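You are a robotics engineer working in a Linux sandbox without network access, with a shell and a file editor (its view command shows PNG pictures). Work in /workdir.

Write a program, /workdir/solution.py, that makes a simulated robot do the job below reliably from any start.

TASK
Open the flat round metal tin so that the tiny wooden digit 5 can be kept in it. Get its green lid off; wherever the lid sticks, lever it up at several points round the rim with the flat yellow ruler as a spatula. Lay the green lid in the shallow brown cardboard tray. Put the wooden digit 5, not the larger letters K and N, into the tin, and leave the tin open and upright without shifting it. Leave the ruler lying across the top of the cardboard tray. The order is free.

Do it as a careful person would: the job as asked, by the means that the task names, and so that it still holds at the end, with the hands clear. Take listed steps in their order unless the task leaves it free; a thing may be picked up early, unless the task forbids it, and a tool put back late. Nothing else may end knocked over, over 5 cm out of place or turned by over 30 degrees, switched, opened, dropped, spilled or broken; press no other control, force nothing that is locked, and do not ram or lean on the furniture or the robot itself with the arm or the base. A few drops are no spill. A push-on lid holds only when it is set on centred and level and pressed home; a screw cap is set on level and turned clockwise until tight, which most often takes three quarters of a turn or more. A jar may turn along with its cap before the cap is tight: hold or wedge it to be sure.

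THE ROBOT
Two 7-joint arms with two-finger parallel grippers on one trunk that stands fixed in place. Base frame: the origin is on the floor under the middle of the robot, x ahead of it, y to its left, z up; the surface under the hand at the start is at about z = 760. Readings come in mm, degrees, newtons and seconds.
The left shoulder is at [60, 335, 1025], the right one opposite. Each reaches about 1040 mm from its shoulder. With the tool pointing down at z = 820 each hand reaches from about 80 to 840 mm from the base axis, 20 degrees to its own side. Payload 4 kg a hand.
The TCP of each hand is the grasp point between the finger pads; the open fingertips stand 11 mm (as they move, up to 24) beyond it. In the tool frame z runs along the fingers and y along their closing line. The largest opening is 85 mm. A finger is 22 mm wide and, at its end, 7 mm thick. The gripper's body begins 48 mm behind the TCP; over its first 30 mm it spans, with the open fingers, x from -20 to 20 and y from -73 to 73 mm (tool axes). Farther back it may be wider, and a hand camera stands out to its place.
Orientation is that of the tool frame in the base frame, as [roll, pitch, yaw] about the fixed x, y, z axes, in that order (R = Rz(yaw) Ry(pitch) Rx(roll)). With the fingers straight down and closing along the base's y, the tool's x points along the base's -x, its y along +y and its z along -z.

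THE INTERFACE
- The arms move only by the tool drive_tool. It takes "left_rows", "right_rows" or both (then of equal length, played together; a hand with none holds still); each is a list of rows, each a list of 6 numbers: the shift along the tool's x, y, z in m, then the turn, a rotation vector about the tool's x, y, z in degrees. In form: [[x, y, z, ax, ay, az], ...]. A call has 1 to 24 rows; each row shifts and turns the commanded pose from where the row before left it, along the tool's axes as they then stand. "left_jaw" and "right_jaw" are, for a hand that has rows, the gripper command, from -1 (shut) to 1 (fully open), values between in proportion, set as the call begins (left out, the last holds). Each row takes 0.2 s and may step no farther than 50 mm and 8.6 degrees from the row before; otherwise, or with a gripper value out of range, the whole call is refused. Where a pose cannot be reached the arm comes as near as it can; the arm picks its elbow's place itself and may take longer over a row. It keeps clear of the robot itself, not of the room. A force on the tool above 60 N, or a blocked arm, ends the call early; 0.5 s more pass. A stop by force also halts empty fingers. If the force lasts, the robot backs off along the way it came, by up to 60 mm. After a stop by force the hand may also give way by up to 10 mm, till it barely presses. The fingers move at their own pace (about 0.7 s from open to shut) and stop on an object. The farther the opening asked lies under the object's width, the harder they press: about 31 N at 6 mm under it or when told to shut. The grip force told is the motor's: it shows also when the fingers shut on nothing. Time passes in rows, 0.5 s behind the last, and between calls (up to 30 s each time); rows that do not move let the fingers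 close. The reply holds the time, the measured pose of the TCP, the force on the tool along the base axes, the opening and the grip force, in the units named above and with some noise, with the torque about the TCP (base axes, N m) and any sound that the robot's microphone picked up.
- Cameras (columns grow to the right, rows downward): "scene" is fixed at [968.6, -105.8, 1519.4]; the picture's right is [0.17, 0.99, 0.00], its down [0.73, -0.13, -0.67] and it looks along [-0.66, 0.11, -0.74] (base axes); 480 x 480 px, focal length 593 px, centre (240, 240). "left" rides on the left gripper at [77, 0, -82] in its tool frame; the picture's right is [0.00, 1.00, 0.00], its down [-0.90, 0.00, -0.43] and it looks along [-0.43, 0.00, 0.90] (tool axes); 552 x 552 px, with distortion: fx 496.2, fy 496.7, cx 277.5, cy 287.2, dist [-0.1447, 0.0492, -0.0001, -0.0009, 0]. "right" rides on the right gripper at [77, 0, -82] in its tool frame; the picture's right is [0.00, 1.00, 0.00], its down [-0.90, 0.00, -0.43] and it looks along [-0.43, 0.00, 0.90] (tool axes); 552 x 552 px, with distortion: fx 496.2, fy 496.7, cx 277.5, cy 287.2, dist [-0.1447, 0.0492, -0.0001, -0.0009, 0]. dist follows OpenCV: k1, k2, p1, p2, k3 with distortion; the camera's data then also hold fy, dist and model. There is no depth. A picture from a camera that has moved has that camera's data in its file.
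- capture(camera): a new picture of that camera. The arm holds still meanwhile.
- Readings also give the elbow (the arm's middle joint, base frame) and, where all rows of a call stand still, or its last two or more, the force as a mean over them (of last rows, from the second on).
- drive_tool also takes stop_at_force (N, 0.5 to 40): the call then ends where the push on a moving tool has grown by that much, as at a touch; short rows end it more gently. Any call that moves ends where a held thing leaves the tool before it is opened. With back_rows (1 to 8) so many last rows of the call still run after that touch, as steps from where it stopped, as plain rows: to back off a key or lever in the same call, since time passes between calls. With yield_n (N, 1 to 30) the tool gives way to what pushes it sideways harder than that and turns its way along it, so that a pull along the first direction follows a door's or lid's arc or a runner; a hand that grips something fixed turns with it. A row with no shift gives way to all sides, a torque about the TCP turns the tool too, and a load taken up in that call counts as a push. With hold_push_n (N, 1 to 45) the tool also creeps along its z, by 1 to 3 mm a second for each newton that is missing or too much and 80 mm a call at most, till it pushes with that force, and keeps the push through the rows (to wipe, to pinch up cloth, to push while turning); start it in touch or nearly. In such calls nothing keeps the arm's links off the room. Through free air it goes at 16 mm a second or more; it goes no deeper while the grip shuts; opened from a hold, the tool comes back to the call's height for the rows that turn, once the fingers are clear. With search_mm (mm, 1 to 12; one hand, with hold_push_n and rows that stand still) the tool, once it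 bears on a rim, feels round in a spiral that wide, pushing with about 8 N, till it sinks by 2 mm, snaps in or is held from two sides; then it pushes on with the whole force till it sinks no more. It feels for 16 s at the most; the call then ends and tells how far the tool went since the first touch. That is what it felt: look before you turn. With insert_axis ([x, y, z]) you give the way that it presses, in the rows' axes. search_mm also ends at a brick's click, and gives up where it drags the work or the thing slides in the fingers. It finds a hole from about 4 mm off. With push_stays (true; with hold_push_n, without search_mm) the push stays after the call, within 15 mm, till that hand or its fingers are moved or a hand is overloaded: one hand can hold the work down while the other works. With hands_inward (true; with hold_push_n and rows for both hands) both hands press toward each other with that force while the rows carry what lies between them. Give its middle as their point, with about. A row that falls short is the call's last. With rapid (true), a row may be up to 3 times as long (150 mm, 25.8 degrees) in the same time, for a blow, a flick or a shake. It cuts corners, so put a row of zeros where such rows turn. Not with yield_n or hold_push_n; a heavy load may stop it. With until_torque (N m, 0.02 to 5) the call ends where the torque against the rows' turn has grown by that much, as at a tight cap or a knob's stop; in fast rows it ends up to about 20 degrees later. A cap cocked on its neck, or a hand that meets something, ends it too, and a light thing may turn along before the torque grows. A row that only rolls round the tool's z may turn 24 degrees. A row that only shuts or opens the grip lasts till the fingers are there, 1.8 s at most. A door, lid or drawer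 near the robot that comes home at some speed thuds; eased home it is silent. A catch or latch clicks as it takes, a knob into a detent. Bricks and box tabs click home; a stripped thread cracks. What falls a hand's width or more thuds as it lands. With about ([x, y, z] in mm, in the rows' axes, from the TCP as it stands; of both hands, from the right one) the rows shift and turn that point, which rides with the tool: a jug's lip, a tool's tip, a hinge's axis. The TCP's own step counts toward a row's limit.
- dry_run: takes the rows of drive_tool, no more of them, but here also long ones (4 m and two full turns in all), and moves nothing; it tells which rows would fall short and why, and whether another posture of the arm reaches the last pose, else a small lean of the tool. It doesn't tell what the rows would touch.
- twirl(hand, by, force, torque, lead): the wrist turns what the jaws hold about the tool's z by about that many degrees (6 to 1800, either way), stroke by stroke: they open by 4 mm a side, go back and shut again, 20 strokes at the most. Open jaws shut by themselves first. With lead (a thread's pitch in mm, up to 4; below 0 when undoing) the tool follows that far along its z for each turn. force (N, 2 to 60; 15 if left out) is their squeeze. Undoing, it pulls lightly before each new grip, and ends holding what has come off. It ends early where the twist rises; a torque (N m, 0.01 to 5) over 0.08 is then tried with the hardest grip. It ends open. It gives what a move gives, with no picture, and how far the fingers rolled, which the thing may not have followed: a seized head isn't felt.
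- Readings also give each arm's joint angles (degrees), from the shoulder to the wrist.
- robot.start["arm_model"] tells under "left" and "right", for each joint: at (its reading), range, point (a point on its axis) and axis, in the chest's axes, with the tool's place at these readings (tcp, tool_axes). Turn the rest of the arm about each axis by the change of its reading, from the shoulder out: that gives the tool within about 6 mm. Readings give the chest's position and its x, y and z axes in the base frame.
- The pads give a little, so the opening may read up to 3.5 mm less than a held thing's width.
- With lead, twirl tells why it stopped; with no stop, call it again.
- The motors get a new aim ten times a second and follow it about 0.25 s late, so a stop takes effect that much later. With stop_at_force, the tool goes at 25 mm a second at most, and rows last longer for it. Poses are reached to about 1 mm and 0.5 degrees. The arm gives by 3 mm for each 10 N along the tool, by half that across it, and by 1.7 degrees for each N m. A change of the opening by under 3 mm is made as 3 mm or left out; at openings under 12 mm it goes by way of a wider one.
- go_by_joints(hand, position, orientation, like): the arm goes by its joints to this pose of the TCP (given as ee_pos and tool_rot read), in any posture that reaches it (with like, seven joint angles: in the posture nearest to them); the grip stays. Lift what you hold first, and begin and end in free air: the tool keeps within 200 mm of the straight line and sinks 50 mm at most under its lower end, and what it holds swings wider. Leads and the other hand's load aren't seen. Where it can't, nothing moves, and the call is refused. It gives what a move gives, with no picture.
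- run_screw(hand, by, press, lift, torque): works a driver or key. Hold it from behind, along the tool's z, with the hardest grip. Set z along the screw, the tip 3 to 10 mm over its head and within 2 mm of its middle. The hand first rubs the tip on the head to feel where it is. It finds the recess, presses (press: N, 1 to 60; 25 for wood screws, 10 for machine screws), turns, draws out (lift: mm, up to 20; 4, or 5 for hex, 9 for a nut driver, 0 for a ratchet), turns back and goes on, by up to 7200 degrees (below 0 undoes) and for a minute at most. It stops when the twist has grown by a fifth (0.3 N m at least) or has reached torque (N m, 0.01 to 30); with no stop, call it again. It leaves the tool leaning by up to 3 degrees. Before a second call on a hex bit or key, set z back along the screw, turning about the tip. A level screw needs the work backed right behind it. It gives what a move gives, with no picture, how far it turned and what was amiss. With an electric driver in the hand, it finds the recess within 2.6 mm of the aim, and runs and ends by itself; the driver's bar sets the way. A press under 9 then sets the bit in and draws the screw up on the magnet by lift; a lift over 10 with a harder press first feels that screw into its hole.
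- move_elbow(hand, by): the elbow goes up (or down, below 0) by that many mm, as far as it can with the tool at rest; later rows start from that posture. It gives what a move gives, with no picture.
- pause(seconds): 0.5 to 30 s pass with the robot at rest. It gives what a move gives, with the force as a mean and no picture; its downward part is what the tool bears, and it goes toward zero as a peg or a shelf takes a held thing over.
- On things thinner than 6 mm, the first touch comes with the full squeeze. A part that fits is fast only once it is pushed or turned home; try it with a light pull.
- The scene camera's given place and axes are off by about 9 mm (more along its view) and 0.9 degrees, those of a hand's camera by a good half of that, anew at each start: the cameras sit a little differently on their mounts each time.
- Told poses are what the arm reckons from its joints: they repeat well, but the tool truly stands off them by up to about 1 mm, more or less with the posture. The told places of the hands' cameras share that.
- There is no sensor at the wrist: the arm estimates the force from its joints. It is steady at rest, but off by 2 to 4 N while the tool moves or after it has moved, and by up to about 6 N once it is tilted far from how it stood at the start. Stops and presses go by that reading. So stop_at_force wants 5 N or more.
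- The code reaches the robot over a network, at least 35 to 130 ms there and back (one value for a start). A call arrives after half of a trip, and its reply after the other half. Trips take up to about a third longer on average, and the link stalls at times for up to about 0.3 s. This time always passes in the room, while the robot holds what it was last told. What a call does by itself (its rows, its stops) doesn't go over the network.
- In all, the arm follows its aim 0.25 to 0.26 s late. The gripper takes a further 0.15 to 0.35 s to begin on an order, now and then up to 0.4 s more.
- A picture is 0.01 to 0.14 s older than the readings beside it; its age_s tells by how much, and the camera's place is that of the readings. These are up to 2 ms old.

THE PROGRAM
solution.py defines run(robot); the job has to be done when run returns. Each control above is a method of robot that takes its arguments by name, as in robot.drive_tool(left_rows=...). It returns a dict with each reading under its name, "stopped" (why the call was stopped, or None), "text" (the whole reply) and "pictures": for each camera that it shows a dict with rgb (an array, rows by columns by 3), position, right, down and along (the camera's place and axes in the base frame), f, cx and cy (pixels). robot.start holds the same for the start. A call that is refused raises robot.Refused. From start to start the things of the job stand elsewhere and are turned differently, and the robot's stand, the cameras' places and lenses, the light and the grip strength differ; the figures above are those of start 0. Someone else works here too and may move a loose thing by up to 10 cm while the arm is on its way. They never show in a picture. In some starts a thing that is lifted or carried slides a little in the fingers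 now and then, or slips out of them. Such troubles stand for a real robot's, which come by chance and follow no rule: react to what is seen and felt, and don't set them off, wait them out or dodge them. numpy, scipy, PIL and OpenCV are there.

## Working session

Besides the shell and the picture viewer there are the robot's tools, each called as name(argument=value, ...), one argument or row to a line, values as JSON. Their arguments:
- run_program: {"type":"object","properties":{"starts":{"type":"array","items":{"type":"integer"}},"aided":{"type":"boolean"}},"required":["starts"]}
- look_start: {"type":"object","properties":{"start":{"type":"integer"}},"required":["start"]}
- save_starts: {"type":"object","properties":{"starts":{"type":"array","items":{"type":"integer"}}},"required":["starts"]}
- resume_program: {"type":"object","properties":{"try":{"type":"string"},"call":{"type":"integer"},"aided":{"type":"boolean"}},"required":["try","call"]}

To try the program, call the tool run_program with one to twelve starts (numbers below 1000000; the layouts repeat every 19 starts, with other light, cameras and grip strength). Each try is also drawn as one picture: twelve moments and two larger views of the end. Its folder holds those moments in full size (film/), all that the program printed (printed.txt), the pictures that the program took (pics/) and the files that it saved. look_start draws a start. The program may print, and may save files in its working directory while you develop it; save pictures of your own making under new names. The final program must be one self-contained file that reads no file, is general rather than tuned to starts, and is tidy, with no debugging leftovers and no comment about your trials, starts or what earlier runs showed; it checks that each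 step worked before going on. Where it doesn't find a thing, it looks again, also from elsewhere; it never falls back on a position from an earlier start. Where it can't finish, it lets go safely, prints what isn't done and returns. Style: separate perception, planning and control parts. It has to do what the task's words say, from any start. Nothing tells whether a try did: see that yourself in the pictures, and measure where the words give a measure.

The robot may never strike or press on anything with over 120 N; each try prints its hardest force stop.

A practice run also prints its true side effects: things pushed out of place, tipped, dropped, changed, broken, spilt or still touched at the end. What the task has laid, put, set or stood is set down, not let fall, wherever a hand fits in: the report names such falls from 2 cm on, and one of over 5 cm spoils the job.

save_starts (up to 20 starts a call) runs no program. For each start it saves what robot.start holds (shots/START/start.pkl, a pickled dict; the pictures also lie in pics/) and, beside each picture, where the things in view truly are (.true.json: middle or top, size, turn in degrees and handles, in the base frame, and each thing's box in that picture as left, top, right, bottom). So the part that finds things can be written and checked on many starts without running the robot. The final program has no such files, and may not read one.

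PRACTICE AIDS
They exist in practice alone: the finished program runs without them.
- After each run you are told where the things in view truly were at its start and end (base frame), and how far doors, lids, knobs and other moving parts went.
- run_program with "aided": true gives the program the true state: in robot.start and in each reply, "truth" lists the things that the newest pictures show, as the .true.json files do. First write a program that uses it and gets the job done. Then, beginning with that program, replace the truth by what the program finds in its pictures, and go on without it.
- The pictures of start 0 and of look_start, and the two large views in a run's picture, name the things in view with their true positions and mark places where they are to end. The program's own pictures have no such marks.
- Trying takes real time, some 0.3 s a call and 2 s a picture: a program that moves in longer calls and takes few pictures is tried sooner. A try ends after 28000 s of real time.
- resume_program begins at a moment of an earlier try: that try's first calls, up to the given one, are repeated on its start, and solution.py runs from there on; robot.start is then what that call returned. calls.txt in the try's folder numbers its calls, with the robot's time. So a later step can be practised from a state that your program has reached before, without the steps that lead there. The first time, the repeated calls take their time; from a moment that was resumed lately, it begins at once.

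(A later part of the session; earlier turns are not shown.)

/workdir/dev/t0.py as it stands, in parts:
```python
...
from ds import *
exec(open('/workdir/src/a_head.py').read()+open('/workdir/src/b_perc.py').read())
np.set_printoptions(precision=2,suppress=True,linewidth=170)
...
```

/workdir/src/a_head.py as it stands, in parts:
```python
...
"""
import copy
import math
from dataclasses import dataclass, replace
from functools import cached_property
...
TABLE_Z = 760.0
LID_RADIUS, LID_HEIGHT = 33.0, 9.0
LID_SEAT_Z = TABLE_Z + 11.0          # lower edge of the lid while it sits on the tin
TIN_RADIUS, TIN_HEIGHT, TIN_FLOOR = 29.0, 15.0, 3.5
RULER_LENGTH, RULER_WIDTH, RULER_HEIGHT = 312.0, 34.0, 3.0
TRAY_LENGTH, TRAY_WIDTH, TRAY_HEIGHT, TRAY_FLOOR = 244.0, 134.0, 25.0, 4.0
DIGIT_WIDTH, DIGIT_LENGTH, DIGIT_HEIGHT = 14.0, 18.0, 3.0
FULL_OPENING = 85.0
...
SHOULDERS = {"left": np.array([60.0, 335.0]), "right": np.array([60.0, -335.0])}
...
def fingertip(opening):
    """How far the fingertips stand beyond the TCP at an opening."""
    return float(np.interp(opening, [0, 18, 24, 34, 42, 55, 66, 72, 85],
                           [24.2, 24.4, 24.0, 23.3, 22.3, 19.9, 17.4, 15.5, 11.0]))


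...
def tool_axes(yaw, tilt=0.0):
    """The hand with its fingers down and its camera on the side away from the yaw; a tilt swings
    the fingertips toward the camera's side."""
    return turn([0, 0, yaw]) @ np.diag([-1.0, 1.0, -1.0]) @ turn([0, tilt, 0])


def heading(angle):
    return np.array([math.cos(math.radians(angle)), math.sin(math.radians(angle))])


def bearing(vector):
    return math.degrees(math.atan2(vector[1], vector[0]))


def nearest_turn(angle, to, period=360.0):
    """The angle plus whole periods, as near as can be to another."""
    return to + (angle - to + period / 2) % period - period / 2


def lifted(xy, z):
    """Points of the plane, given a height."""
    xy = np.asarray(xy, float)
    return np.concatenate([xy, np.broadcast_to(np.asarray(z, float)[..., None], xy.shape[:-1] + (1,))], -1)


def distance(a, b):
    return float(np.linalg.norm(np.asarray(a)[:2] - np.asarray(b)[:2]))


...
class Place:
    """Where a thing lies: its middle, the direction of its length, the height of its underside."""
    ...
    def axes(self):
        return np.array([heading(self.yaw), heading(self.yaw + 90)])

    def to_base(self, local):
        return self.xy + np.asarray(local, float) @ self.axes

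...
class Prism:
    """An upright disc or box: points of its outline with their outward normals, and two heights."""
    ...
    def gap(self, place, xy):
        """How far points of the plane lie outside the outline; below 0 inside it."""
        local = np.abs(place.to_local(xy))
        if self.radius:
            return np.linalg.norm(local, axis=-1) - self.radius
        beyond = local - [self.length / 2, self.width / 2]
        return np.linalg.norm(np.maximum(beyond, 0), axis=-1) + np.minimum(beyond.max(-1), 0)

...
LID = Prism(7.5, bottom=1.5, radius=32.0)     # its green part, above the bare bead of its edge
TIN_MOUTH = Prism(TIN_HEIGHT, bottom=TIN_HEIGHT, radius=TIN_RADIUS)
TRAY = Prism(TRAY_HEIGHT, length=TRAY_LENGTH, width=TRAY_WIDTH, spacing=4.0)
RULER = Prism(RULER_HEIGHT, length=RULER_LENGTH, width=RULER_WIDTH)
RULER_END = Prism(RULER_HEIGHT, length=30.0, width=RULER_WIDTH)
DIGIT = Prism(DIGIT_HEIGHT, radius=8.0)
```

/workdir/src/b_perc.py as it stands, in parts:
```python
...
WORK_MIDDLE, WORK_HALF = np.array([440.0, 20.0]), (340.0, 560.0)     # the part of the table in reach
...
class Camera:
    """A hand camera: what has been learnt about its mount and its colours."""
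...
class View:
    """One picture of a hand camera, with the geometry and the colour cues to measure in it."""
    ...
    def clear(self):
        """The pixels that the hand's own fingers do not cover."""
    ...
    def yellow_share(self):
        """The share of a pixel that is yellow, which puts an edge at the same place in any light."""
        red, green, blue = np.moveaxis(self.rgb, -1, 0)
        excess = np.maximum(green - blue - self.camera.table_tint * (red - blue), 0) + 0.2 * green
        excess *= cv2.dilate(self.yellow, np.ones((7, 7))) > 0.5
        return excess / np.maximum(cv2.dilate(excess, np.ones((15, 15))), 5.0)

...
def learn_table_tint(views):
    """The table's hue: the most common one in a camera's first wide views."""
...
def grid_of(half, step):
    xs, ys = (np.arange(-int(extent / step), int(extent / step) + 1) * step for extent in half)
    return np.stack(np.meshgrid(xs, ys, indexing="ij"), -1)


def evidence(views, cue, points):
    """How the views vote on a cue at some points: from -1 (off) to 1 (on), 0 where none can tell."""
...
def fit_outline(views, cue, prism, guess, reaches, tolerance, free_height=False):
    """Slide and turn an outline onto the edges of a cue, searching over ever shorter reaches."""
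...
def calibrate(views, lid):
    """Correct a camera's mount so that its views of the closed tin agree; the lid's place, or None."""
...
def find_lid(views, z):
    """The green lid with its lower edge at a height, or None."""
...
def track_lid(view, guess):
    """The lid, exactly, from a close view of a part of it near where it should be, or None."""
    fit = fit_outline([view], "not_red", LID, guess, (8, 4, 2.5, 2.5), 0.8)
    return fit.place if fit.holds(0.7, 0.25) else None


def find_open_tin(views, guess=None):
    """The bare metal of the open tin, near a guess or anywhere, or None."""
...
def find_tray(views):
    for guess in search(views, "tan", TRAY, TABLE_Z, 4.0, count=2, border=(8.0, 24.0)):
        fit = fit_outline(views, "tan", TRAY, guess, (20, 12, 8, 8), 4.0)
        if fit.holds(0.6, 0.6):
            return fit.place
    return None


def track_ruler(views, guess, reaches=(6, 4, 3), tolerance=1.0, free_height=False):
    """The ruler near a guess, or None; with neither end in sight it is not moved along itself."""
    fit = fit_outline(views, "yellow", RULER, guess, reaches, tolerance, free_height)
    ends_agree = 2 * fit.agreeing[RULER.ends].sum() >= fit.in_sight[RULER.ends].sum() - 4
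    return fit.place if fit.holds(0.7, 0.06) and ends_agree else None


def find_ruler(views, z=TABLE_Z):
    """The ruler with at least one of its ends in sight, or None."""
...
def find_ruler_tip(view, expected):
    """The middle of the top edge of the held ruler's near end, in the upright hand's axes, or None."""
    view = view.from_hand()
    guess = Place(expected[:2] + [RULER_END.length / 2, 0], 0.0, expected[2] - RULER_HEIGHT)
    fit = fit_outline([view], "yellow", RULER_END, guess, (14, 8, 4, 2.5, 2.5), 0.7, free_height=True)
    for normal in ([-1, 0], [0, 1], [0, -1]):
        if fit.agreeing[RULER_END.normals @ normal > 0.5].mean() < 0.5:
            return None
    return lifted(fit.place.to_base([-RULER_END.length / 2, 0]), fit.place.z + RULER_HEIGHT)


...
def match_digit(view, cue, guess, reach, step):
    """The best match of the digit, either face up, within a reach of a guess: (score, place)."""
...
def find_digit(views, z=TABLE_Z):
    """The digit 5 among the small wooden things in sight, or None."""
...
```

```bash
cd /workdir; python3 - <<'E'
s=open('src/b_perc.py').read()
s=s.replace('''        excess = np.maximum(green - blue - self.camera.table_tint * (red - blue), 0) + 0.2 * green
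        excess *= cv2.dilate(self.yellow, np.ones((7, 7))) > 0.5
''','''        excess = np.maximum(green - blue - self.camera.table_tint * (red - blue), 30 * self.white)
''')
s=s.replace('''    fit = fit_outline([view], "yellow", RULER_END, guess, (14, 8, 4, 2.5, 2.5), 0.7, free_height=True)
''','''    rough = fit_outline([view], "yellow", RULER_END, guess, (14, 8, 4), 0.7, free_height=True)
    fit = fit_outline([view], "yellow_share", RULER_END, rough.place, (2.0, 1.5), 0.7, free_height=True)
''')
s=s.replace("def track_ruler(views, guess, reaches=(6, 4, 3), tolerance=1.0, free_height=False):","def track_ruler(view, guess):")
s=s.replace('fit_outline(views, "yellow", RULER, guess, reaches, tolerance, free_height)','fit_outline([view], "yellow", RULER, guess, (8, 5, 3), 1.5)')
s+='''

def track_digit(view, guess, cue="wood"):
    """The digit, exactly, from a close view of where it should be, or None."""
    score, place = match_digit(view, cue, guess, 9.0, 0.4)
    return place if score > 0.72 else None


def digit_in_tin(view, tin):
    floor = Place(tin.xy, 0.0, TABLE_Z + TIN_FLOOR)
    score, place = match_digit(view, "tinted", floor, 14.0, 0.5)
    #DEV
    digit_in_tin.info = round(score, 2)
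    #END
    return score > 0.65 and distance(place.xy, tin.xy) < TIN_RADIUS - 8


class Clutter:
    """A map of where the table top is not bare, leaving out the things of the job."""
    STEP = 3.0

    def __init__(self, views, things):
        grid = WORK_MIDDLE + grid_of(WORK_HALF, self.STEP)
        votes = cv2.blur(evidence(views, "not_table", lifted(grid, TABLE_Z)), (2, 2))
        near_rows = grid[:, 0, 0] < WORK_MIDDLE[0] - 60
        off_table = near_rows & ((votes > 0).sum(1) > (votes < 0).sum(1))
        self.origin, self.table_edge = grid[0, 0], grid[off_table, 0, 0].max(initial=grid[0, 0, 0])
        self.cells = (votes > 0.4) & (grid[..., 0] > self.table_edge + 10)
        for prism, place in things:
            self.cells &= prism.gap(place, grid) > 6 + 0.7 * prism.top

    def share(self, xy):
        """The share of some points that lie on clutter."""
        index = np.clip(np.rint((xy - self.origin) / self.STEP).astype(int), 0, np.array(self.cells.shape) - 1)
        return float(self.cells[index[..., 0], index[..., 1]].mean())
'''
open('src/b_perc.py','w').write(s)
s=open('src/a_head.py').read()
s=s.replace("import copy\n","import copy\nimport itertools\n")
s=s.replace('''TIN_MOUTH =''','''TIN = Prism(TIN_HEIGHT + 5.0, radius=LID_RADIUS)     # with or without its lid
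TIN_MOUTH =''')
s=s.replace("DIGIT = Prism(DIGIT_HEIGHT, radius=8.0)\n",'''DIGIT = Prism(DIGIT_HEIGHT, radius=8.0)


class Trouble(Exception):
    """A step did not go as it should."""
''')
open('src/a_head.py','w').write(s)
E
cat > src/c_plan.py <<'E'


# ======================================================================================
# Planning
# ======================================================================================
# A pose of a hand is the array [x, y, z, yaw, tilt]; the yaw counts whole turns of the wrist.

TRAVEL_Z = TABLE_Z + 125.0           # the TCP's height for moves with an empty hand
CARRY_LIFT = TRAY_HEIGHT + 9.0       # how far above the table the underside of a carried thing goes
GRIP_SLACK = 7.0                     # how much wider than a thin thing the fingers come down
LEVER_OVERHANG = 45.0                # from the ruler's working end to the fingers


def pose(xy, z, yaw, tilt=0.0):
    return np.array([xy[0], xy[1], z, yaw, tilt], float)


@dataclass
class Scene:
    """What is known of the table: where each thing was last seen."""
    tin: Place = None
    lid: Place = None
    tray: Place = None
    ruler: Place = None
    digit: Place = None
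    clutter: Clutter = None

    def things(self, but=None):
        known = {"tin": (TIN, self.tin), "tray": (TRAY, self.tray), "ruler": (RULER, self.ruler),
                 "digit": (DIGIT, self.digit)}
        return [thing for name, thing in known.items() if name != but and thing[1] is not None]


@dataclass(frozen=True)
class Grip:
    """A way to take a thing: the hand, and its place and yaw in the thing's own axes."""
    side: str
    along: float
    turn: float

    def on(self, place, near_yaw=None):
        """The hand's place and yaw for a place of the thing."""
        xy = place.to_base([self.along, 0.0])
        return xy, nearest_turn(place.yaw + self.turn, easy_yaw(self.side, xy) if near_yaw is None else near_yaw)


def easy_yaw(side, xy):
    """The yaw in the middle of the wrist's range."""
    return bearing(xy - SHOULDERS[side]) + (180.0 if side == "left" else -180.0)


def reach_at(z):
    """How far from its shoulder a hand that points down can work at a height."""
    return math.sqrt(712.0 ** 2 - (z - 715.0) ** 2)


def strain(side, xy, yaw):
    """A cost for working at a place: about 0 at ease, 100 or more where the arm cannot."""
    out, twist = distance(xy, SHOULDERS[side]), abs(yaw - easy_yaw(side, xy))
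    return (100.0 * (not 250 < out < reach_at(TRAVEL_Z - 30) or twist > 155)
            + max(out - 640, 300 - out, 0) / 40 + max(twist - 110, 0) / 30 + twist / 1000)


def in_reach(side, goal):
    """A pose, drawn toward the shoulder as far as the arm needs."""
    arm = goal[:2] - SHOULDERS[side]
    return pose(SHOULDERS[side] + arm * min(1.0, reach_at(goal[2]) / np.linalg.norm(arm)), *goal[2:])


def nearer_side(*places):
    return min(SHOULDERS, key=lambda side: max(distance(xy, SHOULDERS[side]) for xy in places))


def parking(side):
    sign = 1 if side == "left" else -1
    return pose([450.0, sign * 480.0], TABLE_Z + 200.0, sign * 130.0)


def survey_poses(side):
    y = 180.0 if side == "left" else -180.0
    return [pose([500.0, y], TABLE_Z + 290.0, 0.0, 10.0), pose([480.0, y], TABLE_Z + 270.0, 0.0, 35.0)]


def calibration_poses(side, xy):
    """Near and far views of a point, with the wrist at three quarter turns."""
    sign, poses = (1 if side == "left" else -1), []
    for yaw, height, ahead, aside in ((0, 190, 20, 50), (0, 85, 15, 0), (90, 190, -50, -60),
                                      (90, 90, 30, 0), (180, 170, 60, 40), (180, 85, -5, -10)):
        spot = Place(xy, sign * yaw).to_base([ahead, aside])
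        poses.append(in_reach(side, pose(spot, TABLE_Z + height, sign * yaw)))
    return poses


def viewpoint(side, xy, height, swing=0.0, slope=0.3):
    """A pose from which the hand's camera sees a point well clear of the fingers."""
    yaw = easy_yaw(side, xy) + swing
    return in_reach(side, pose(xy + heading(yaw) * (77.0 - slope * (height + 82.0)), TABLE_Z + height, yaw))


def lookouts(side, last_seen):
    """Where to look for a thing, as (side, pose): round its last place, then all over the table."""
    if last_seen is not None:
        for swing in (0.0, 90.0, -90.0):
            yield side, viewpoint(side, last_seen.xy, 200.0, swing, slope=0.4)
    for swing in (0.0, 80.0):
        for y, x in ((350, 380), (170, 400), (170, 560), (-30, 560), (-30, 360), (-250, 380), (-250, 560)):
            xy = np.array([x, y], float)
            yield nearer_side(xy), viewpoint(nearer_side(xy), xy, 200.0, swing, slope=0.4)


def crowding(scene, taken, xy, yaw, opening):
    """A cost for bringing open fingers down to the table: 100 or more where they would hit a thing."""
    across = opening / 2 + np.linspace(0, 12, 4)
    prints = Place(xy, yaw).to_base([[x, side * y] for x in (-11, -4, 4, 11) for y in across for side in (1, -1)])
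    room = min(prism.gap(place, prints).min() for prism, place in scene.things(but=taken))
    off_table = float(np.mean(prints[:, 0] < scene.clutter.table_edge))
    return (100.0 * (room < 1 or off_table > 0.8) + max(10 - room, 0) / 2
            + 30 * scene.clutter.share(prints) + 4 * off_table)


def cheapest(options, what):
    """The choice of the cheapest of some (cost, choice) pairs, unless none can be done."""
    cost, choice = min(options, key=lambda option: option[0], default=(math.inf, None))
    if cost >= 100:
        raise Trouble(f"there is no room {what}")
    return choice


def ruler_points(xy, yaw, behind):
    """Points on and beside the ruler in a hand, with its middle so far behind the fingers."""
    return Place(xy, yaw).to_base(grid_of((RULER_LENGTH / 2 + 12, 25), 12.0).reshape(-1, 2) + [behind, 0])


def plan_ruler_carry(scene, start, goal, behind):
    """Where on the straight way to turn the held ruler so that it sweeps the least: (cost, poses)."""
    options = []
    for share in (0.0, 0.35, 0.65, 1.0):
        spot = start + share * (goal - start)
        path = [start, pose(spot, spot[2], start[3], spot[4]), pose(spot, spot[2], goal[3], spot[4]), goal]
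        steps = np.concatenate([np.linspace(a, b, 10) for a, b in zip(path, path[1:])])
        swept = np.concatenate([ruler_points(step[:2], step[3], behind) for step in steps])
        to_arm = min(np.linalg.norm(swept - base, axis=1).min() for base in SHOULDERS.values())
        cost = 40 * scene.clutter.share(swept) + max(100 - to_arm, 0) / 4 + abs(goal[3] - start[3]) / 100
        options.append((cost, path[1:]))
    return min(options, key=lambda option: option[0])


def plan_lever_points(scene):
    """Three directions round the tin, as far apart as the ruler's tail has room to swing."""
    def free(yaw):
        xy = scene.tin.xy + heading(yaw) * (LID_RADIUS + LEVER_OVERHANG + 10)
        body = ruler_points(xy, yaw, RULER_LENGTH / 2 - LEVER_OVERHANG)
        return (TRAY.gap(scene.tray, body).min() > 5 and scene.clutter.share(body) < 0.1
                and strain("left", xy, yaw) < 100)

    arcs = [list(arc) for ok, arc in itertools.groupby(range(85, 250, 5), free) if ok]
    arc = cheapest([(100.0 if len(arc) < 9 else -len(arc), arc) for arc in arcs], "to lever at the lid")
    return list(np.linspace(arc[0], arc[-1], 3))


def plan_lever_grip(scene, directions):
    """At which end to take the ruler, and the lever points in the order that suits it."""
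    options = []
    for end, overhang, order in itertools.product((1, -1), (LEVER_OVERHANG, 38.0, 55.0), (1, -1)):
        behind = RULER_LENGTH / 2 - overhang
        grip, points = Grip("left", -end * behind, 90.0 - 90.0 * end), directions[::order]
        xy, yaw = grip.on(scene.ruler)
        first = pose(scene.tin.xy + heading(points[0]) * (50 + overhang), 0.0, points[0])
        cost = (strain("left", xy, yaw) + crowding(scene, "ruler", xy, yaw, RULER_WIDTH + GRIP_SLACK)
                + plan_ruler_carry(scene, pose(xy, 0.0, yaw), first, behind)[0] + abs(overhang - LEVER_OVERHANG) / 5)
        options.append((cost, (grip, points)))
    return cheapest(options, "to take the ruler by an end")


def lever_pose(lid, direction, tip, radius, height, lean):
    """The pose that puts the held ruler's tip at a radius from the lid's middle and a height
    above the table, with the ruler's tail raised by an angle."""
    tip_place = lifted(lid.xy + heading(direction) * radius, TABLE_Z + height)
    tcp = tip_place - tool_axes(direction, -lean) @ tool_axes(0.0).T @ tip
    return pose(tcp, tcp[2], direction, -lean)


def plan_lid_transfer(scene):
    """How to take the lid, and its place in the tray with the fingers along the tray's length."""
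    rests = [scene.tray.to_base([shift, 0.0]) for shift in (-25.0, 25.0)]
    rest = Place(min(rests, key=lambda xy: distance(xy, scene.lid.xy)), scene.tray.yaw, TABLE_Z + TRAY_FLOOR)
    on_tin = scene.lid.z > TABLE_Z + 6
    options = []
    for side, turn_ in itertools.product(SHOULDERS, range(0, 360, 15)):
        grip = Grip(side, 0.0, turn_)
        xy, yaw = grip.on(scene.lid)
        rest_yaw = nearest_turn(scene.tray.yaw + 90, yaw, 180.0)
        cost = (strain(side, xy, yaw) + strain(side, rest.xy, rest_yaw) + abs(rest_yaw - yaw) / 60 + (side == "left")
                + crowding(replace(scene, ruler=None, digit=None) if on_tin else scene, "tin" if on_tin else None,
                           xy, yaw, 80.0))
        options.append((cost, (grip, rest, rest_yaw)))
    return cheapest(options, "to take the lid")


def plan_digit_grip(scene):
    """How to take the digit, across its width if there is room, and the width between the fingers."""
    options = []
    for side, turn_ in itertools.product(SHOULDERS, (90.0, 270.0, 0.0, 180.0)):
        grip, width = Grip(side, 0.0, turn_), DIGIT_WIDTH if turn_ % 180 else DIGIT_LENGTH
        xy, yaw = grip.on(scene.digit)
        cost = (strain(side, xy, yaw) + strain(side, scene.tin.xy, yaw) + (width - DIGIT_WIDTH)
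                + crowding(scene, "digit", xy, yaw, width + GRIP_SLACK))
        options.append((cost, (grip, width)))
    return cheapest(options, "to take the digit")


def plan_ruler_transfer(scene):
    """How to take the ruler, and its place: squarely across the tray's middle, yet clear of the tin."""
    rests = []
    for skew, shift, slide in itertools.product((0, 15, -15, 30, -30), (0, 20, -20, 40, -40), (0, 20, -20)):
        rest = Place(scene.tray.to_base([shift, slide]), scene.tray.yaw + 90 + skew, TABLE_Z + TRAY_HEIGHT)
        over_tin = max(TIN_RADIUS + 12 - RULER.gap(rest, scene.tin.xy), 0)
        rests.append((abs(skew) / 5 + (abs(shift) + abs(slide)) / 20 + over_tin, rest))
    rests = sorted(rests, key=lambda option: option[0])[:25]
    options = []
    for side, along, turn_ in itertools.product(SHOULDERS, (0, 30, -30, 60, -60, 90, -90), (0.0, 180.0)):
        grip = Grip(side, along, turn_)
        xy, yaw = grip.on(scene.ruler)
        taking = strain(side, xy, yaw) + crowding(scene, "ruler", xy, yaw, RULER_WIDTH + GRIP_SLACK) + abs(along) / 40
        for (cost, rest), flip in itertools.product(rests, (0, 180)):
            rest = replace(rest, yaw=rest.yaw + flip)
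            rest_xy, rest_yaw = grip.on(rest, yaw)
            options.append((taking + cost + strain(side, rest_xy, rest_yaw) + abs(rest_yaw - yaw) / 90, (grip, rest)))
    return cheapest(options, "to take the ruler to the tray")


def lies_across(ruler, tray):
    ends = ruler.to_base([[RULER_LENGTH / 2, 0], [-RULER_LENGTH / 2, 0]])
    return TRAY.gap(tray, ruler.xy) < -20 and TRAY.gap(tray, ends).min() > 10
E
cat > src/d_ctrl.py <<'E'


# ======================================================================================
# Control
# ======================================================================================

FREE_PACE, CARRY_PACE, CLOSE_PACE, FINE_PACE = (45.0, 7.5), (18.0, 4.0), (5.0, 2.0), (1.5, 1.0)     # mm, degrees a row
STILL = [0.0] * 6


class Hand:
    """One arm with its gripper and camera."""

    def __init__(self, robot, side):
        self.robot, self.side = robot, side
        self.held_width = None
        self._read(robot.start, 0.0)
        self.camera = Camera(robot.start["pictures"][side], self.pose[:3], self.tool)

    def _read(self, reply, yaw_about):
        self.tool = Rotation.from_euler("xyz", reply[f"{self.side}_tool_rot"], degrees=True).as_matrix()
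        yaw = nearest_turn(bearing(self.tool[:, 1]) - 90.0, yaw_about)
        self.pose = np.array([*reply[f"{self.side}_ee_pos"], yaw, math.degrees(math.asin(self.tool[2, 0]))])
        self.opening = reply[f"{self.side}_width"]
        self.squeeze = reply[f"{self.side}_grasp_force"]

    def _drive(self, rows, yaw_about, **options):
        try:
            reply = self.robot.drive_tool(**{f"{self.side}_rows": rows}, **options)
        except self.robot.Refused as refusal:
            raise Trouble(f"a move was refused: {refusal}") from refusal
        self._read(reply, yaw_about)
        if self.held_width and (self.squeeze < 4 or self.opening < self.held_width - 3):
            self.held_width = None
            raise Trouble("the load has left the fingers")
        return reply["stopped"]

    def _follow(self, goals, pace, **options):
        """Go through poses in straight lines; why the robot stopped on the way, or None."""
        poses = [self.pose]
        for goal in goals:
            change = goal - poses[-1]
            count = math.ceil(max(np.linalg.norm(change[:3]) / pace[0], np.linalg.norm(change[3:]) / pace[1]))
            poses.extend(np.linspace(poses[-1], goal, count + 1)[1:])
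        poses.append(poses[-1])
        tools = [self.tool] + [tool_axes(*step[3:]) for step in poses[1:]]
        rows = [[*((b - a)[:3] @ before / 1000).tolist(),
                 *Rotation.from_matrix(before.T @ after).as_rotvec(degrees=True).tolist()]
                for a, b, before, after in zip(poses, poses[1:], tools, tools[1:])]
        for first in range(0, len(rows), 24):
            last = min(first + 24, len(rows))
            stopped = self._drive(rows[first:last], (poses[first][3] + poses[last][3]) / 2, **options)
            if stopped:
                return stopped
        return None

    def move(self, *goals, pace=FREE_PACE, **options):
        stopped = self._follow(goals, pace, **options)
        miss = self.pose - goals[-1]
        if stopped or np.linalg.norm(miss[:3]) > 12 or np.linalg.norm(miss[3:]) > 4:
            raise Trouble(f"the {self.side} hand did not get there: {stopped or 'out of reach'}")

    def settle(self, goal, pace=CLOSE_PACE, **options):
        """Move, then take out what the arm has missed."""
        self.move(goal, pace=pace, **options)
        for _ in range(3):
            if np.abs(self.pose - goal).max() < 0.4:
                break
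            self.move(goal, pace=pace)

    def at_height(self, z):
        return pose(self.pose, z, *self.pose[3:])

    def travel(self, goal):
        """Take the empty hand to a pose, passing over all that stands on the table."""
        z = max(TRAVEL_Z, min(goal[2], self.pose[2]))
        way = [self.at_height(max(z, self.pose[2])), pose(goal, max(z, goal[2]), *goal[3:])]
        self.move(*[in_reach(self.side, step) for step in way], goal)

    def feel_down(self, lowest, pace=FINE_PACE, force=5.0):
        """Sink until something is touched, but not below a height; whether something was."""
        return bool(self._follow([self.at_height(lowest)], pace, stop_at_force=force))

    def set_opening(self, opening):
        self.held_width = None
        self._drive([STILL] * 3, self.pose[3], **{f"{self.side}_jaw": 2 * opening / FULL_OPENING - 1})

    def shut_on(self, width, under):
        """Shut the fingers to less than a thing's width, and check that they hold it."""
        self.set_opening(width - under)
        if self.squeeze < 6 or not width - 2 < self.opening < width + 3:
            raise Trouble("the fingers did not shut on the thing")
        self.held_width = self.opening

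    def look(self):
        picture = self.robot.capture(camera=self.side)["pictures"][self.side]
        return View(picture, self.camera, self.pose[:3], self.opening)
E
cat > src/e_job.py <<'E'


# ======================================================================================
# The job
# ======================================================================================

ATTEMPTS = 5


class Job:
    """The steps of the job. Each looks, acts and checks, and raises Trouble if it must be tried again."""

    def __init__(self, robot):
        self.hands = {side: Hand(robot, side) for side in SHOULDERS}
        self.hand = self.hands["left"]       # the one at work; the other is parked
        self.scene = Scene()
        self.taken_at = None                 # the pose at which the held thing was gripped
        self.ruler_home = None               # a free place on the table for the ruler
        self.views = []
        self.levered = []                    # directions at which the lid has been levered up

    # ---- running the steps

    def run(self):
        steps = [("finding the things", self.survey),
                 ("laying the lid in the tray", self.open_tin),
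                 ("putting the digit 5 into the tin", self.store_digit),
                 ("laying the ruler across the tray", self.lay_ruler)]
        undone = []
        for index, (name, step) in enumerate(steps):
            if not self.attempt(step):
                if index < 2:
                    undone = [name for name, _ in steps[index:]]
                    break
                undone.append(name)
        self.attempt(lambda: self.hand.travel(parking(self.hand.side)))
        print("Not done: " + "; ".join(undone) if undone else "The job is done.")

    def attempt(self, step):
        for _ in range(ATTEMPTS):
            try:
                step()
                return True
            except Trouble as trouble:
                print(f"Trouble: {trouble}")
                self.let_go()
        return False

    def let_go(self):
        """Set down what the hand holds, where it was taken if possible, and lift the hand clear."""
        hand = self.hand
        for action in (self.put_back, self.put_down, self.withdraw):
            try:
                if hand.held_width or action == self.withdraw:
                    action()
            except Trouble as trouble:
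                print(f"Trouble in letting go: {trouble}")

    def put_back(self):
        hand, goal = self.hand, self.taken_at
        above = pose(goal, goal[2] + CARRY_LIFT, *goal[3:])
        hand.move(hand.at_height(above[2]), above, pace=CARRY_PACE)
        hand.settle(above)
        self.put_down()

    def put_down(self):
        hand = self.hand
        width = hand.held_width
        hand.feel_down(TABLE_Z + fingertip(width) - 1.0, pace=(2.5, 1.0), force=6.0)
        hand.set_opening(min(width + 4.0, FULL_OPENING))

    def withdraw(self):
        hand = self.hand
        if hand.squeeze > 4:
            hand.set_opening(min(hand.opening + 4.0, FULL_OPENING))
        if hand.pose[2] < TRAVEL_Z - 50:
            hand.move(hand.at_height(TRAVEL_Z - 50), pace=(10.0, 2.0))

    def use(self, side):
        if side != self.hand.side:
            self.hand.travel(parking(self.hand.side))
            self.hand = self.hands[side]
        return self.hand

    # ---- looking

    def look_from(self, side, goal):
        hand = self.use(side)
        hand.travel(goal)
        if hand.opening < FULL_OPENING - 5:
            hand.set_opening(FULL_OPENING)
        return hand.look()

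    def look_for(self, name, find, last_seen):
        """Look for a thing from one place after another until it is found."""
        near = last_seen is not None and distance(last_seen.xy, SHOULDERS[self.hand.side]) < 620
        side = self.hand.side if near or last_seen is None else nearer_side(last_seen.xy)
        views = []
        for side, goal in lookouts(side, last_seen):
            views = [self.look_from(side, goal)] + views[:2]
            place = find(views)
            if place is not None:
                return place
        raise Trouble(f"the {name} is nowhere to be seen")

    def survey(self):
        """Find the things, and use the closed tin to calibrate both cameras."""
        scene, views = self.scene, []
        for side, hand in self.hands.items():
            self.hand, own = hand, []
            for goal in survey_poses(side):
                hand.move(goal)
                own.append(hand.look())
            hand.camera.table_tint = learn_table_tint(own)
            hand.move(parking(side))
            views += own
        lid = find_lid(views, LID_SEAT_Z) or self.look_for("lid", lambda seen: find_lid(seen, LID_SEAT_Z), None)
        for side in ("right", "left"):
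            hand, own = self.use(side), []
            for goal in calibration_poses(side, lid.xy):
                hand.move(goal)
                own.append(hand.look())
            lid = calibrate(own, lid)
            if lid is None:
                raise Trouble("the views of the lid do not agree")
            views += own
        scene.lid, scene.tin = lid, Place(lid.xy)
        scene.tray = find_tray(views) or self.look_for("tray", find_tray, None)
        scene.ruler = find_ruler(views) or self.look_for("ruler", find_ruler, None)
        scene.digit = find_digit(views[:4]) or find_digit(views[4:])
        scene.clutter = Clutter(views, scene.things())

    # ---- taking things

    def close_in(self, grip, place, track, opening, heights):
        """Come down over a thing in stages, checking at each that it is still there; its place."""
        hand = self.use(grip.side)
        xy, yaw = grip.on(place)
        hand.travel(in_reach(grip.side, pose(xy, heights[0], yaw)))
        hand.set_opening(opening)
        for z in heights:
            if z < heights[0]:
                hand.move(pose(xy, z + 25.0, yaw))
                hand.move(pose(xy, z, yaw), pace=CLOSE_PACE, stop_at_force=10.0)
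            place = track(hand.look(), place)
            if place is None:
                raise Trouble("the thing to take is not where it was")
            xy, yaw = grip.on(place, yaw)
        return place

    def pinch(self, grip, place, width, under):
        """Take a thin thing by its edges, with the fingertips pressed lightly on what it lies on."""
        hand = self.hand
        xy, yaw = grip.on(place, hand.pose[3])
        level = place.z + fingertip(hand.opening)
        hand.settle(pose(xy, level + 5.0, yaw))
        if not hand.feel_down(level - 3.5, pace=(1.0, 1.0)) or hand.pose[2] > level + 2.0:
            raise Trouble("the fingertips did not come down on the table")
        hand.move(hand.at_height(hand.pose[2] + fingertip(width) - fingertip(hand.opening) - 1.0))
        hand.shut_on(width, under)
        self.taken_at = pose(xy, place.z + fingertip(width), yaw)
        hand.move(hand.at_height(self.taken_at[2] + 4.0), pace=FINE_PACE)
        hand.move(hand.at_height(TABLE_Z + fingertip(width) + CARRY_LIFT), pace=CLOSE_PACE)

    def take_ruler(self, grip):
        ruler, self.scene.ruler = self.scene.ruler, None
        self.ruler_last_seen = ruler
        ruler = self.close_in(grip, ruler, track_ruler, RULER_WIDTH + GRIP_SLACK, (TRAVEL_Z, TABLE_Z + 36.0))
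        self.ruler_last_seen = ruler
        self.pinch(grip, ruler, RULER_WIDTH, 7.0)
        return ruler

    def locate_ruler(self):
        if self.scene.ruler is None:
            self.scene.ruler = self.look_for("ruler", find_ruler, self.ruler_last_seen)

    # ---- opening the tin

    def open_tin(self):
        if len(self.levered) < 3:
            self.lever_lid()
        self.move_lid()

    def lever_lid(self):
        """Take the ruler by an end, lever the lid up at three points, and lay the ruler down again."""
        scene = self.scene
        self.locate_ruler()
        grip, directions = plan_lever_grip(scene, plan_lever_points(scene))
        directions = [direction for direction in directions if direction not in self.levered]
        ruler = self.take_ruler(grip)
        self.ruler_home = self.ruler_home or ruler
        hand, behind = self.hand, abs(grip.along)
        tip = np.array([behind - RULER_LENGTH / 2, 0.0, RULER_HEIGHT - fingertip(RULER_WIDTH)])
        self.ruler_last_seen = Place(scene.tin.xy + 170 * heading(np.mean(directions)))
        first = lever_pose(scene.lid, directions[0], tip, 50.0, CARRY_LIFT + RULER_HEIGHT, 0.0)
        hand.move(*plan_ruler_carry(scene, hand.pose, first, behind)[1], pace=CARRY_PACE)
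        for direction in directions:
            arc = np.linspace(hand.pose[3], direction, 8)
            hand.move(*[lever_pose(scene.lid, step, tip, 48.0, 15.0, 8.0) for step in arc], pace=(8.0, 4.0))
            tip = self.lever_at(direction, tip)
            self.levered.append(direction)
        home = self.ruler_home
        home = replace(home, yaw=nearest_turn(home.yaw, ruler.yaw, 180.0))
        xy, yaw = Grip(grip.side, math.copysign(RULER_LENGTH / 2 + tip[0], grip.along), grip.turn).on(home)
        above = pose(xy, TABLE_Z + fingertip(RULER_WIDTH) + CARRY_LIFT, yaw)
        hand.move(pose(hand.pose, above[2], hand.pose[3]), pace=(8.0, 2.0))
        hand.move(*plan_ruler_carry(scene, hand.pose, above, behind)[1], pace=CARRY_PACE)
        self.ruler_last_seen = home
        hand.move(hand.at_height(above[2] - CARRY_LIFT + 6.0), pace=CLOSE_PACE)
        self.put_down()
        self.withdraw()
        scene.ruler = home

    def lever_at(self, direction, tip):
        """Slip the ruler's tip under the lid's edge and prise that up; where the tip is in the hand."""
        hand, scene = self.hand, self.scene
        hand.settle(lever_pose(scene.lid, direction, tip, 42.0, 8.0, 8.0))
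        view = hand.look()
        lid, seen_tip = track_lid(view, scene.lid), find_ruler_tip(view, tip)
        if lid is None or seen_tip is None or abs(seen_tip[2] - tip[2]) > 4:
            raise Trouble("the ruler's tip and the lid's edge are not as they should be")
        tip = seen_tip
        under, prised = (lever_pose(lid, direction, tip, TIN_RADIUS + 1.4, *rest) for rest in ((7.5, 8.0), (14.0, 5.0)))
        hand.settle(lever_pose(lid, direction, tip, 36.0, 7.5, 8.0))
        hand.move(under, pace=FINE_PACE)
        reached = np.dot(hand.pose[:2] - under[:2], heading(direction)) < 1.5
        hand.move(prised, pace=FINE_PACE)
        #DEV
        hand.look()
        #END
        hand.move(under, lever_pose(lid, direction, tip, 44.0, 7.5, 8.0), pace=(2.0, 1.0))
        if not reached:
            raise Trouble("the ruler's tip did not get under the lid's edge")
        return tip

    def move_lid(self):
        """Lift the lid, see that the tin stays behind, and lay the lid in the tray."""
        scene = self.scene
        grip, rest, rest_yaw = plan_lid_transfer(scene)
        width = 2 * LID_RADIUS
        lid = self.close_in(grip, scene.lid, track_lid, 80.0, (TRAVEL_Z - 20.0, scene.lid.z + 32.0))
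        hand, (xy, yaw) = self.hand, grip.on(lid, self.hand.pose[3])
        above_edge = fingertip(width) + 1.0
        hand.settle(pose(xy, lid.z + above_edge + 10.0, yaw))
        hand.settle(pose(xy, lid.z + above_edge, yaw), stop_at_force=8.0)
        hand.shut_on(width, 6.0)
        self.taken_at = hand.pose
        carry_z = TABLE_Z + CARRY_LIFT + above_edge + 4.0
        hand.move(hand.at_height(hand.pose[2] + 8.0), pace=FINE_PACE)
        hand.move(hand.at_height(carry_z), pose(xy + 48.0 * heading(yaw), carry_z, yaw), pace=(8.0, 2.0))
        tin = find_open_tin([hand.look()], scene.tin)
        if tin is None:
            self.levered.clear()
            raise Trouble("the tin has come up with the lid")
        scene.tin = tin
        hand.move(pose(rest.xy, carry_z, rest_yaw), pace=CARRY_PACE)
        hand.feel_down(rest.z + above_edge + 5.0, pace=CLOSE_PACE, force=6.0)
        hand.feel_down(rest.z + above_edge - 2.5, force=6.0)
        if abs(hand.pose[2] - rest.z - above_edge) > 2.5:
            raise Trouble("the lid did not come down on the tray's floor")
        hand.set_opening(width + 8.0)
        self.withdraw()
        view = self.look_from(hand.side, viewpoint(hand.side, scene.tray.xy, 200.0, slope=0.4))
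        scene.tray = find_tray([view]) or scene.tray
        scene.lid = find_lid([view], rest.z)
        if scene.lid is None or TRAY.gap(scene.tray, scene.lid.xy) > -LID_RADIUS:
            raise Trouble("the lid is not in the tray")

    # ---- the digit

    def store_digit(self):
        scene = self.scene
        if scene.digit is None:
            scene.digit = self.look_for("digit", lambda views: find_digit(views[:1]), getattr(self, "digit_last_seen", None))
        grip, width = plan_digit_grip(scene)
        digit, scene.digit = scene.digit, None
        self.digit_last_seen = digit
        digit = self.close_in(grip, digit, track_digit, width + GRIP_SLACK, (TRAVEL_Z - 30.0, TABLE_Z + 36.0))
        self.pinch(grip, digit, width, 4.0)
        hand = self.hand
        level = TABLE_Z + TIN_FLOOR + fingertip(width)
        hand.move(pose(scene.tin.xy, hand.pose[2], hand.pose[3]), pace=CARRY_PACE)
        hand.settle(pose(scene.tin.xy, level + TIN_HEIGHT, hand.pose[3]))
        hand.feel_down(level - 2.5, force=6.0)
        if hand.pose[2] > level + 3.0:
            raise Trouble("the fingers did not get down into the tin")
        hand.set_opening(hand.opening + 3.6)
        hand.move(hand.at_height(level + TIN_HEIGHT + 5.0), pace=(3.0, 1.0))
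        view = self.look_from(hand.side, viewpoint(hand.side, scene.tin.xy, 90.0, slope=0.15))
        tin = find_open_tin([view], scene.tin)
        if tin is None or not digit_in_tin(view, tin):
            raise Trouble("the digit is not in the tin")

    # ---- the ruler's last place

    def lay_ruler(self):
        scene = self.scene
        self.locate_ruler()
        grip, rest = plan_ruler_transfer(scene)
        self.take_ruler(grip)
        hand = self.hand
        xy, yaw = grip.on(rest, hand.pose[3])
        behind = -grip.along * math.cos(math.radians(grip.turn))
        hand.move(*plan_ruler_carry(scene, hand.pose, pose(xy, hand.pose[2], yaw), behind)[1], pace=CARRY_PACE)
        self.ruler_last_seen = rest
        hand.feel_down(rest.z + fingertip(RULER_WIDTH) + 0.3)
        hand.set_opening(RULER_WIDTH + GRIP_SLACK)
        self.withdraw()
        view = self.look_from(hand.side, viewpoint(hand.side, rest.xy, 230.0, slope=0.4))
        ruler = find_ruler([view], rest.z)
        if ruler is None or not lies_across(ruler, find_tray([view]) or scene.tray):
            raise Trouble("the ruler does not lie across the tray")


def run(robot):
    Job(robot).run()
E
cat > src/z_dev.py <<'E'


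# ---------------- development tracing (not part of the final program)
import pickle, traceback, sys
np.set_printoptions(precision=1, suppress=True, linewidth=200)
_LOG = []; _LOOKS = []; _TRUTH = {}
_print = print
def _say(*a): _LOG.append(' '.join(str(x) for x in a))
def print(*a): _say('!!', *a); _print(*a)
def _fmt(x):
    if isinstance(x, Place): return f"P({x.xy[0]:.1f},{x.xy[1]:.1f},yaw {x.yaw:.1f},z {x.z:.1f})"
    if isinstance(x, (tuple, list)): return '(' + ','.join(_fmt(i) for i in x) + ')'
    return str(x)
def _tr(n):
    t = _TRUTH.get(n)
    return t and f"{n}={t['centre'][:2]},{t.get('yaw')},t{t.get('tilt')},z{t.get('foot_top_z')}"
def _wrap(name, truth=None):
    f = globals()[name]
    def g(*a, **k):
        r = f(*a, **k); _say('   ', name, _fmt(r), getattr(g, 'info', ''), truth and _tr(truth) or ''); return r
    globals()[name] = g
for _n, _t in dict(find_lid='tin lid', track_lid='tin lid', calibrate=None, find_open_tin='needle tin', find_tray='box lid', find_ruler='ruler', track_ruler='ruler',
                   find_ruler_tip='ruler', find_digit='wooden digit five', track_digit='wooden digit five', digit_in_tin='wooden digit five', plan_lever_points=None, plan_lever_grip=None,
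                   plan_lid_transfer=None, plan_digit_grip=None, plan_ruler_transfer=None).items(): _wrap(_n, _t)
class _Spy:
    def __init__(s, r): s.r = r; s.start = r.start; s.Refused = r.Refused; s.n = 0; s.pics = 0
    def drive_tool(s, **k):
        s.n += 1; rep = s.r.drive_tool(**k); h = 'left' if 'left_rows' in k else 'right'; s.t = rep['t']
        ex = [l[:150] for l in rep['text'].split('\n') if not l.startswith(('t:', 'left_', 'right_', 'chest', 'truth', 'left joints', 'right joints', 'stopped in'))]
        fr = sys._getframe(); names = []
        while fr:
            if isinstance(fr.f_locals.get('self'), Job): names.append(fr.f_code.co_name)
            fr = fr.f_back
        _say(f"{s.n:3d} t={rep['t']:.0f} {names[0]} {h[0]} n={len(k[h + '_rows'])} p={rep[h + '_ee_pos']} yaw={rep[h + '_tool_rot'][2]} F={rep[h + '_ft_force']} w={rep[h + '_width']} g={rep[h + '_grasp_force']} j={[round(j) for j in rep[h + '_joint angles']]}", (rep['stopped'] or '')[:70], ex or '')
        return rep
    def capture(s, **k):
        s.n += 1; rep = s.r.capture(**k); s.last = rep['pictures'][k['camera']]
        for t in rep.get('truth') or []:
            if 'centre' in t: _TRUTH[t['name']] = t
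        return rep
_look = Hand.look
def _look2(self):
    v = _look(self); _LOOKS.append(dict(n=self.robot.n, side=self.side, pic=self.robot.last, tcp=v.tcp, opening=v.opening, truth=dict(_TRUTH)))
    _say(f"{self.robot.n:3d} look #{len(_LOOKS) - 1}", *( [_tr('tin lid'), _tr('needle tin'), _tr('ruler')] if sys._getframe(1).f_code.co_name == 'lever_at' else [])); return v
Hand.look = _look2
def run(robot):
    spy = _Spy(robot); job = Job(spy)
    try: job.run()
    except Exception: print(traceback.format_exc())
    _print('t', round(spy.t), 'calls', spy.n, 'pics', len(_LOOKS))
    open('log.txt', 'w').write('\n'.join(_LOG) + '\n')
    pickle.dump(dict(looks=_LOOKS, cams={s: vars(h.camera) for s, h in job.hands.items()}), open('looks.pkl', 'wb'))
E
cat > dev/build.py <<'E'
import re,sys
s=''.join(open(f'/workdir/src/{n}.py').read() for n in('a_head','b_perc','c_plan','d_ctrl','e_job'))
if 'final' in sys.argv: s=re.sub(r'(?ms)^ *#DEV\n.*?^ *#END\n','',s)
else: s+=open('/workdir/src/z_dev.py').read()
for a in sys.argv[1:]:
    if a.endswith('.py'): s+=open(a).read()
compile(s,'solution.py','exec'); open('/workdir/solution.py','w').write(s); print('built',len(s.split('\n')),'lines')
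E
python3 dev/build.py; python3 -c "import solution"
```

```text
built 1266 lines
```

run_program(
  starts=[19],
  aided=true,
)

```text
start 19: the program ran to its end; ended at 714 s after 417 calls; force stops 0; side effects: none; picture: runs/011_start19/film.png
truly, at the start (base frame, mm): tin lid middle [520.0, 50.0, 775.0], turned 90.0 degrees; carton lid top [409.0, -164.0, 764.0], turned -130.0 degrees; wooden digit five middle [576.0, -22.0, 761.0], turned -101.0 degrees; needle tin middle [520.0, 50.0, 768.0], turned 90.0 degrees; ruler middle [387.0, 291.0, 761.0], turned -150.0 degrees; box lid middle [409.0, -164.0, 772.0], turned -130.0 degrees; plain panel middle [648.0, -147.0, 761.0], turned 85.0 degrees; wooden letter n middle [630.0, -245.0, 761.0], turned 65.0 degrees; wooden letter k middle [650.0, -280.0, 761.0], turned 110.0 degrees; engraved panel middle [658.0, -23.0, 761.0], turned 96.0 degrees; slotted base middle [620.0, 140.0, 763.0], turned 94.0 degrees; scorched panel middle [849.0, -116.0, 761.0], turned 102.0 degrees; sanding block middle [850.0, -270.0, 775.0], turned 170.0 degrees; napkin holder middle [665.0, 375.0, 797.0], turned 93.0 degrees
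truly, at the end (base frame, mm): tin lid middle [426.0, -145.0, 769.0], turned 95.0 degrees; carton lid top [409.0, -164.0, 764.0], turned -130.0 degrees; wooden digit five middle [521.0, 51.0, 765.0], turned -98.0 degrees; needle tin middle [520.0, 50.0, 768.0], turned 90.0 degrees; ruler middle [408.0, -164.0, 786.0], turned 140.0 degrees; box lid middle [409.0, -164.0, 772.0], turned -130.0 degrees; napkin holder middle [665.0, 375.0, 797.0], turned 93.0 degrees; wooden letter k middle [650.0, -280.0, 761.0], turned 110.0 degrees; wooden letter n middle [630.0, -245.0, 761.0], turned 65.0 degrees; slotted base middle [620.0, 140.0, 763.0], turned 94.0 degrees; plain panel middle [648.0, -147.0, 761.0], turned 85.0 degrees
Trouble: the thing to take is not where it was
Trouble: the ruler's tip and the lid's edge are not as they should be
Trouble: the ruler's tip and the lid's edge are not as they should be
Trouble: the ruler's tip and the lid's edge are not as they should be
Trouble: the digit is not in the tin
Trouble: the digit is nowhere to be seen
Trouble: the digit is nowhere to be seen
Trouble: the digit is nowhere to be seen
Trouble: the digit is nowhere to be seen
Not done: putting the digit 5 into the tin
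t 714 calls 417 pics 117
```

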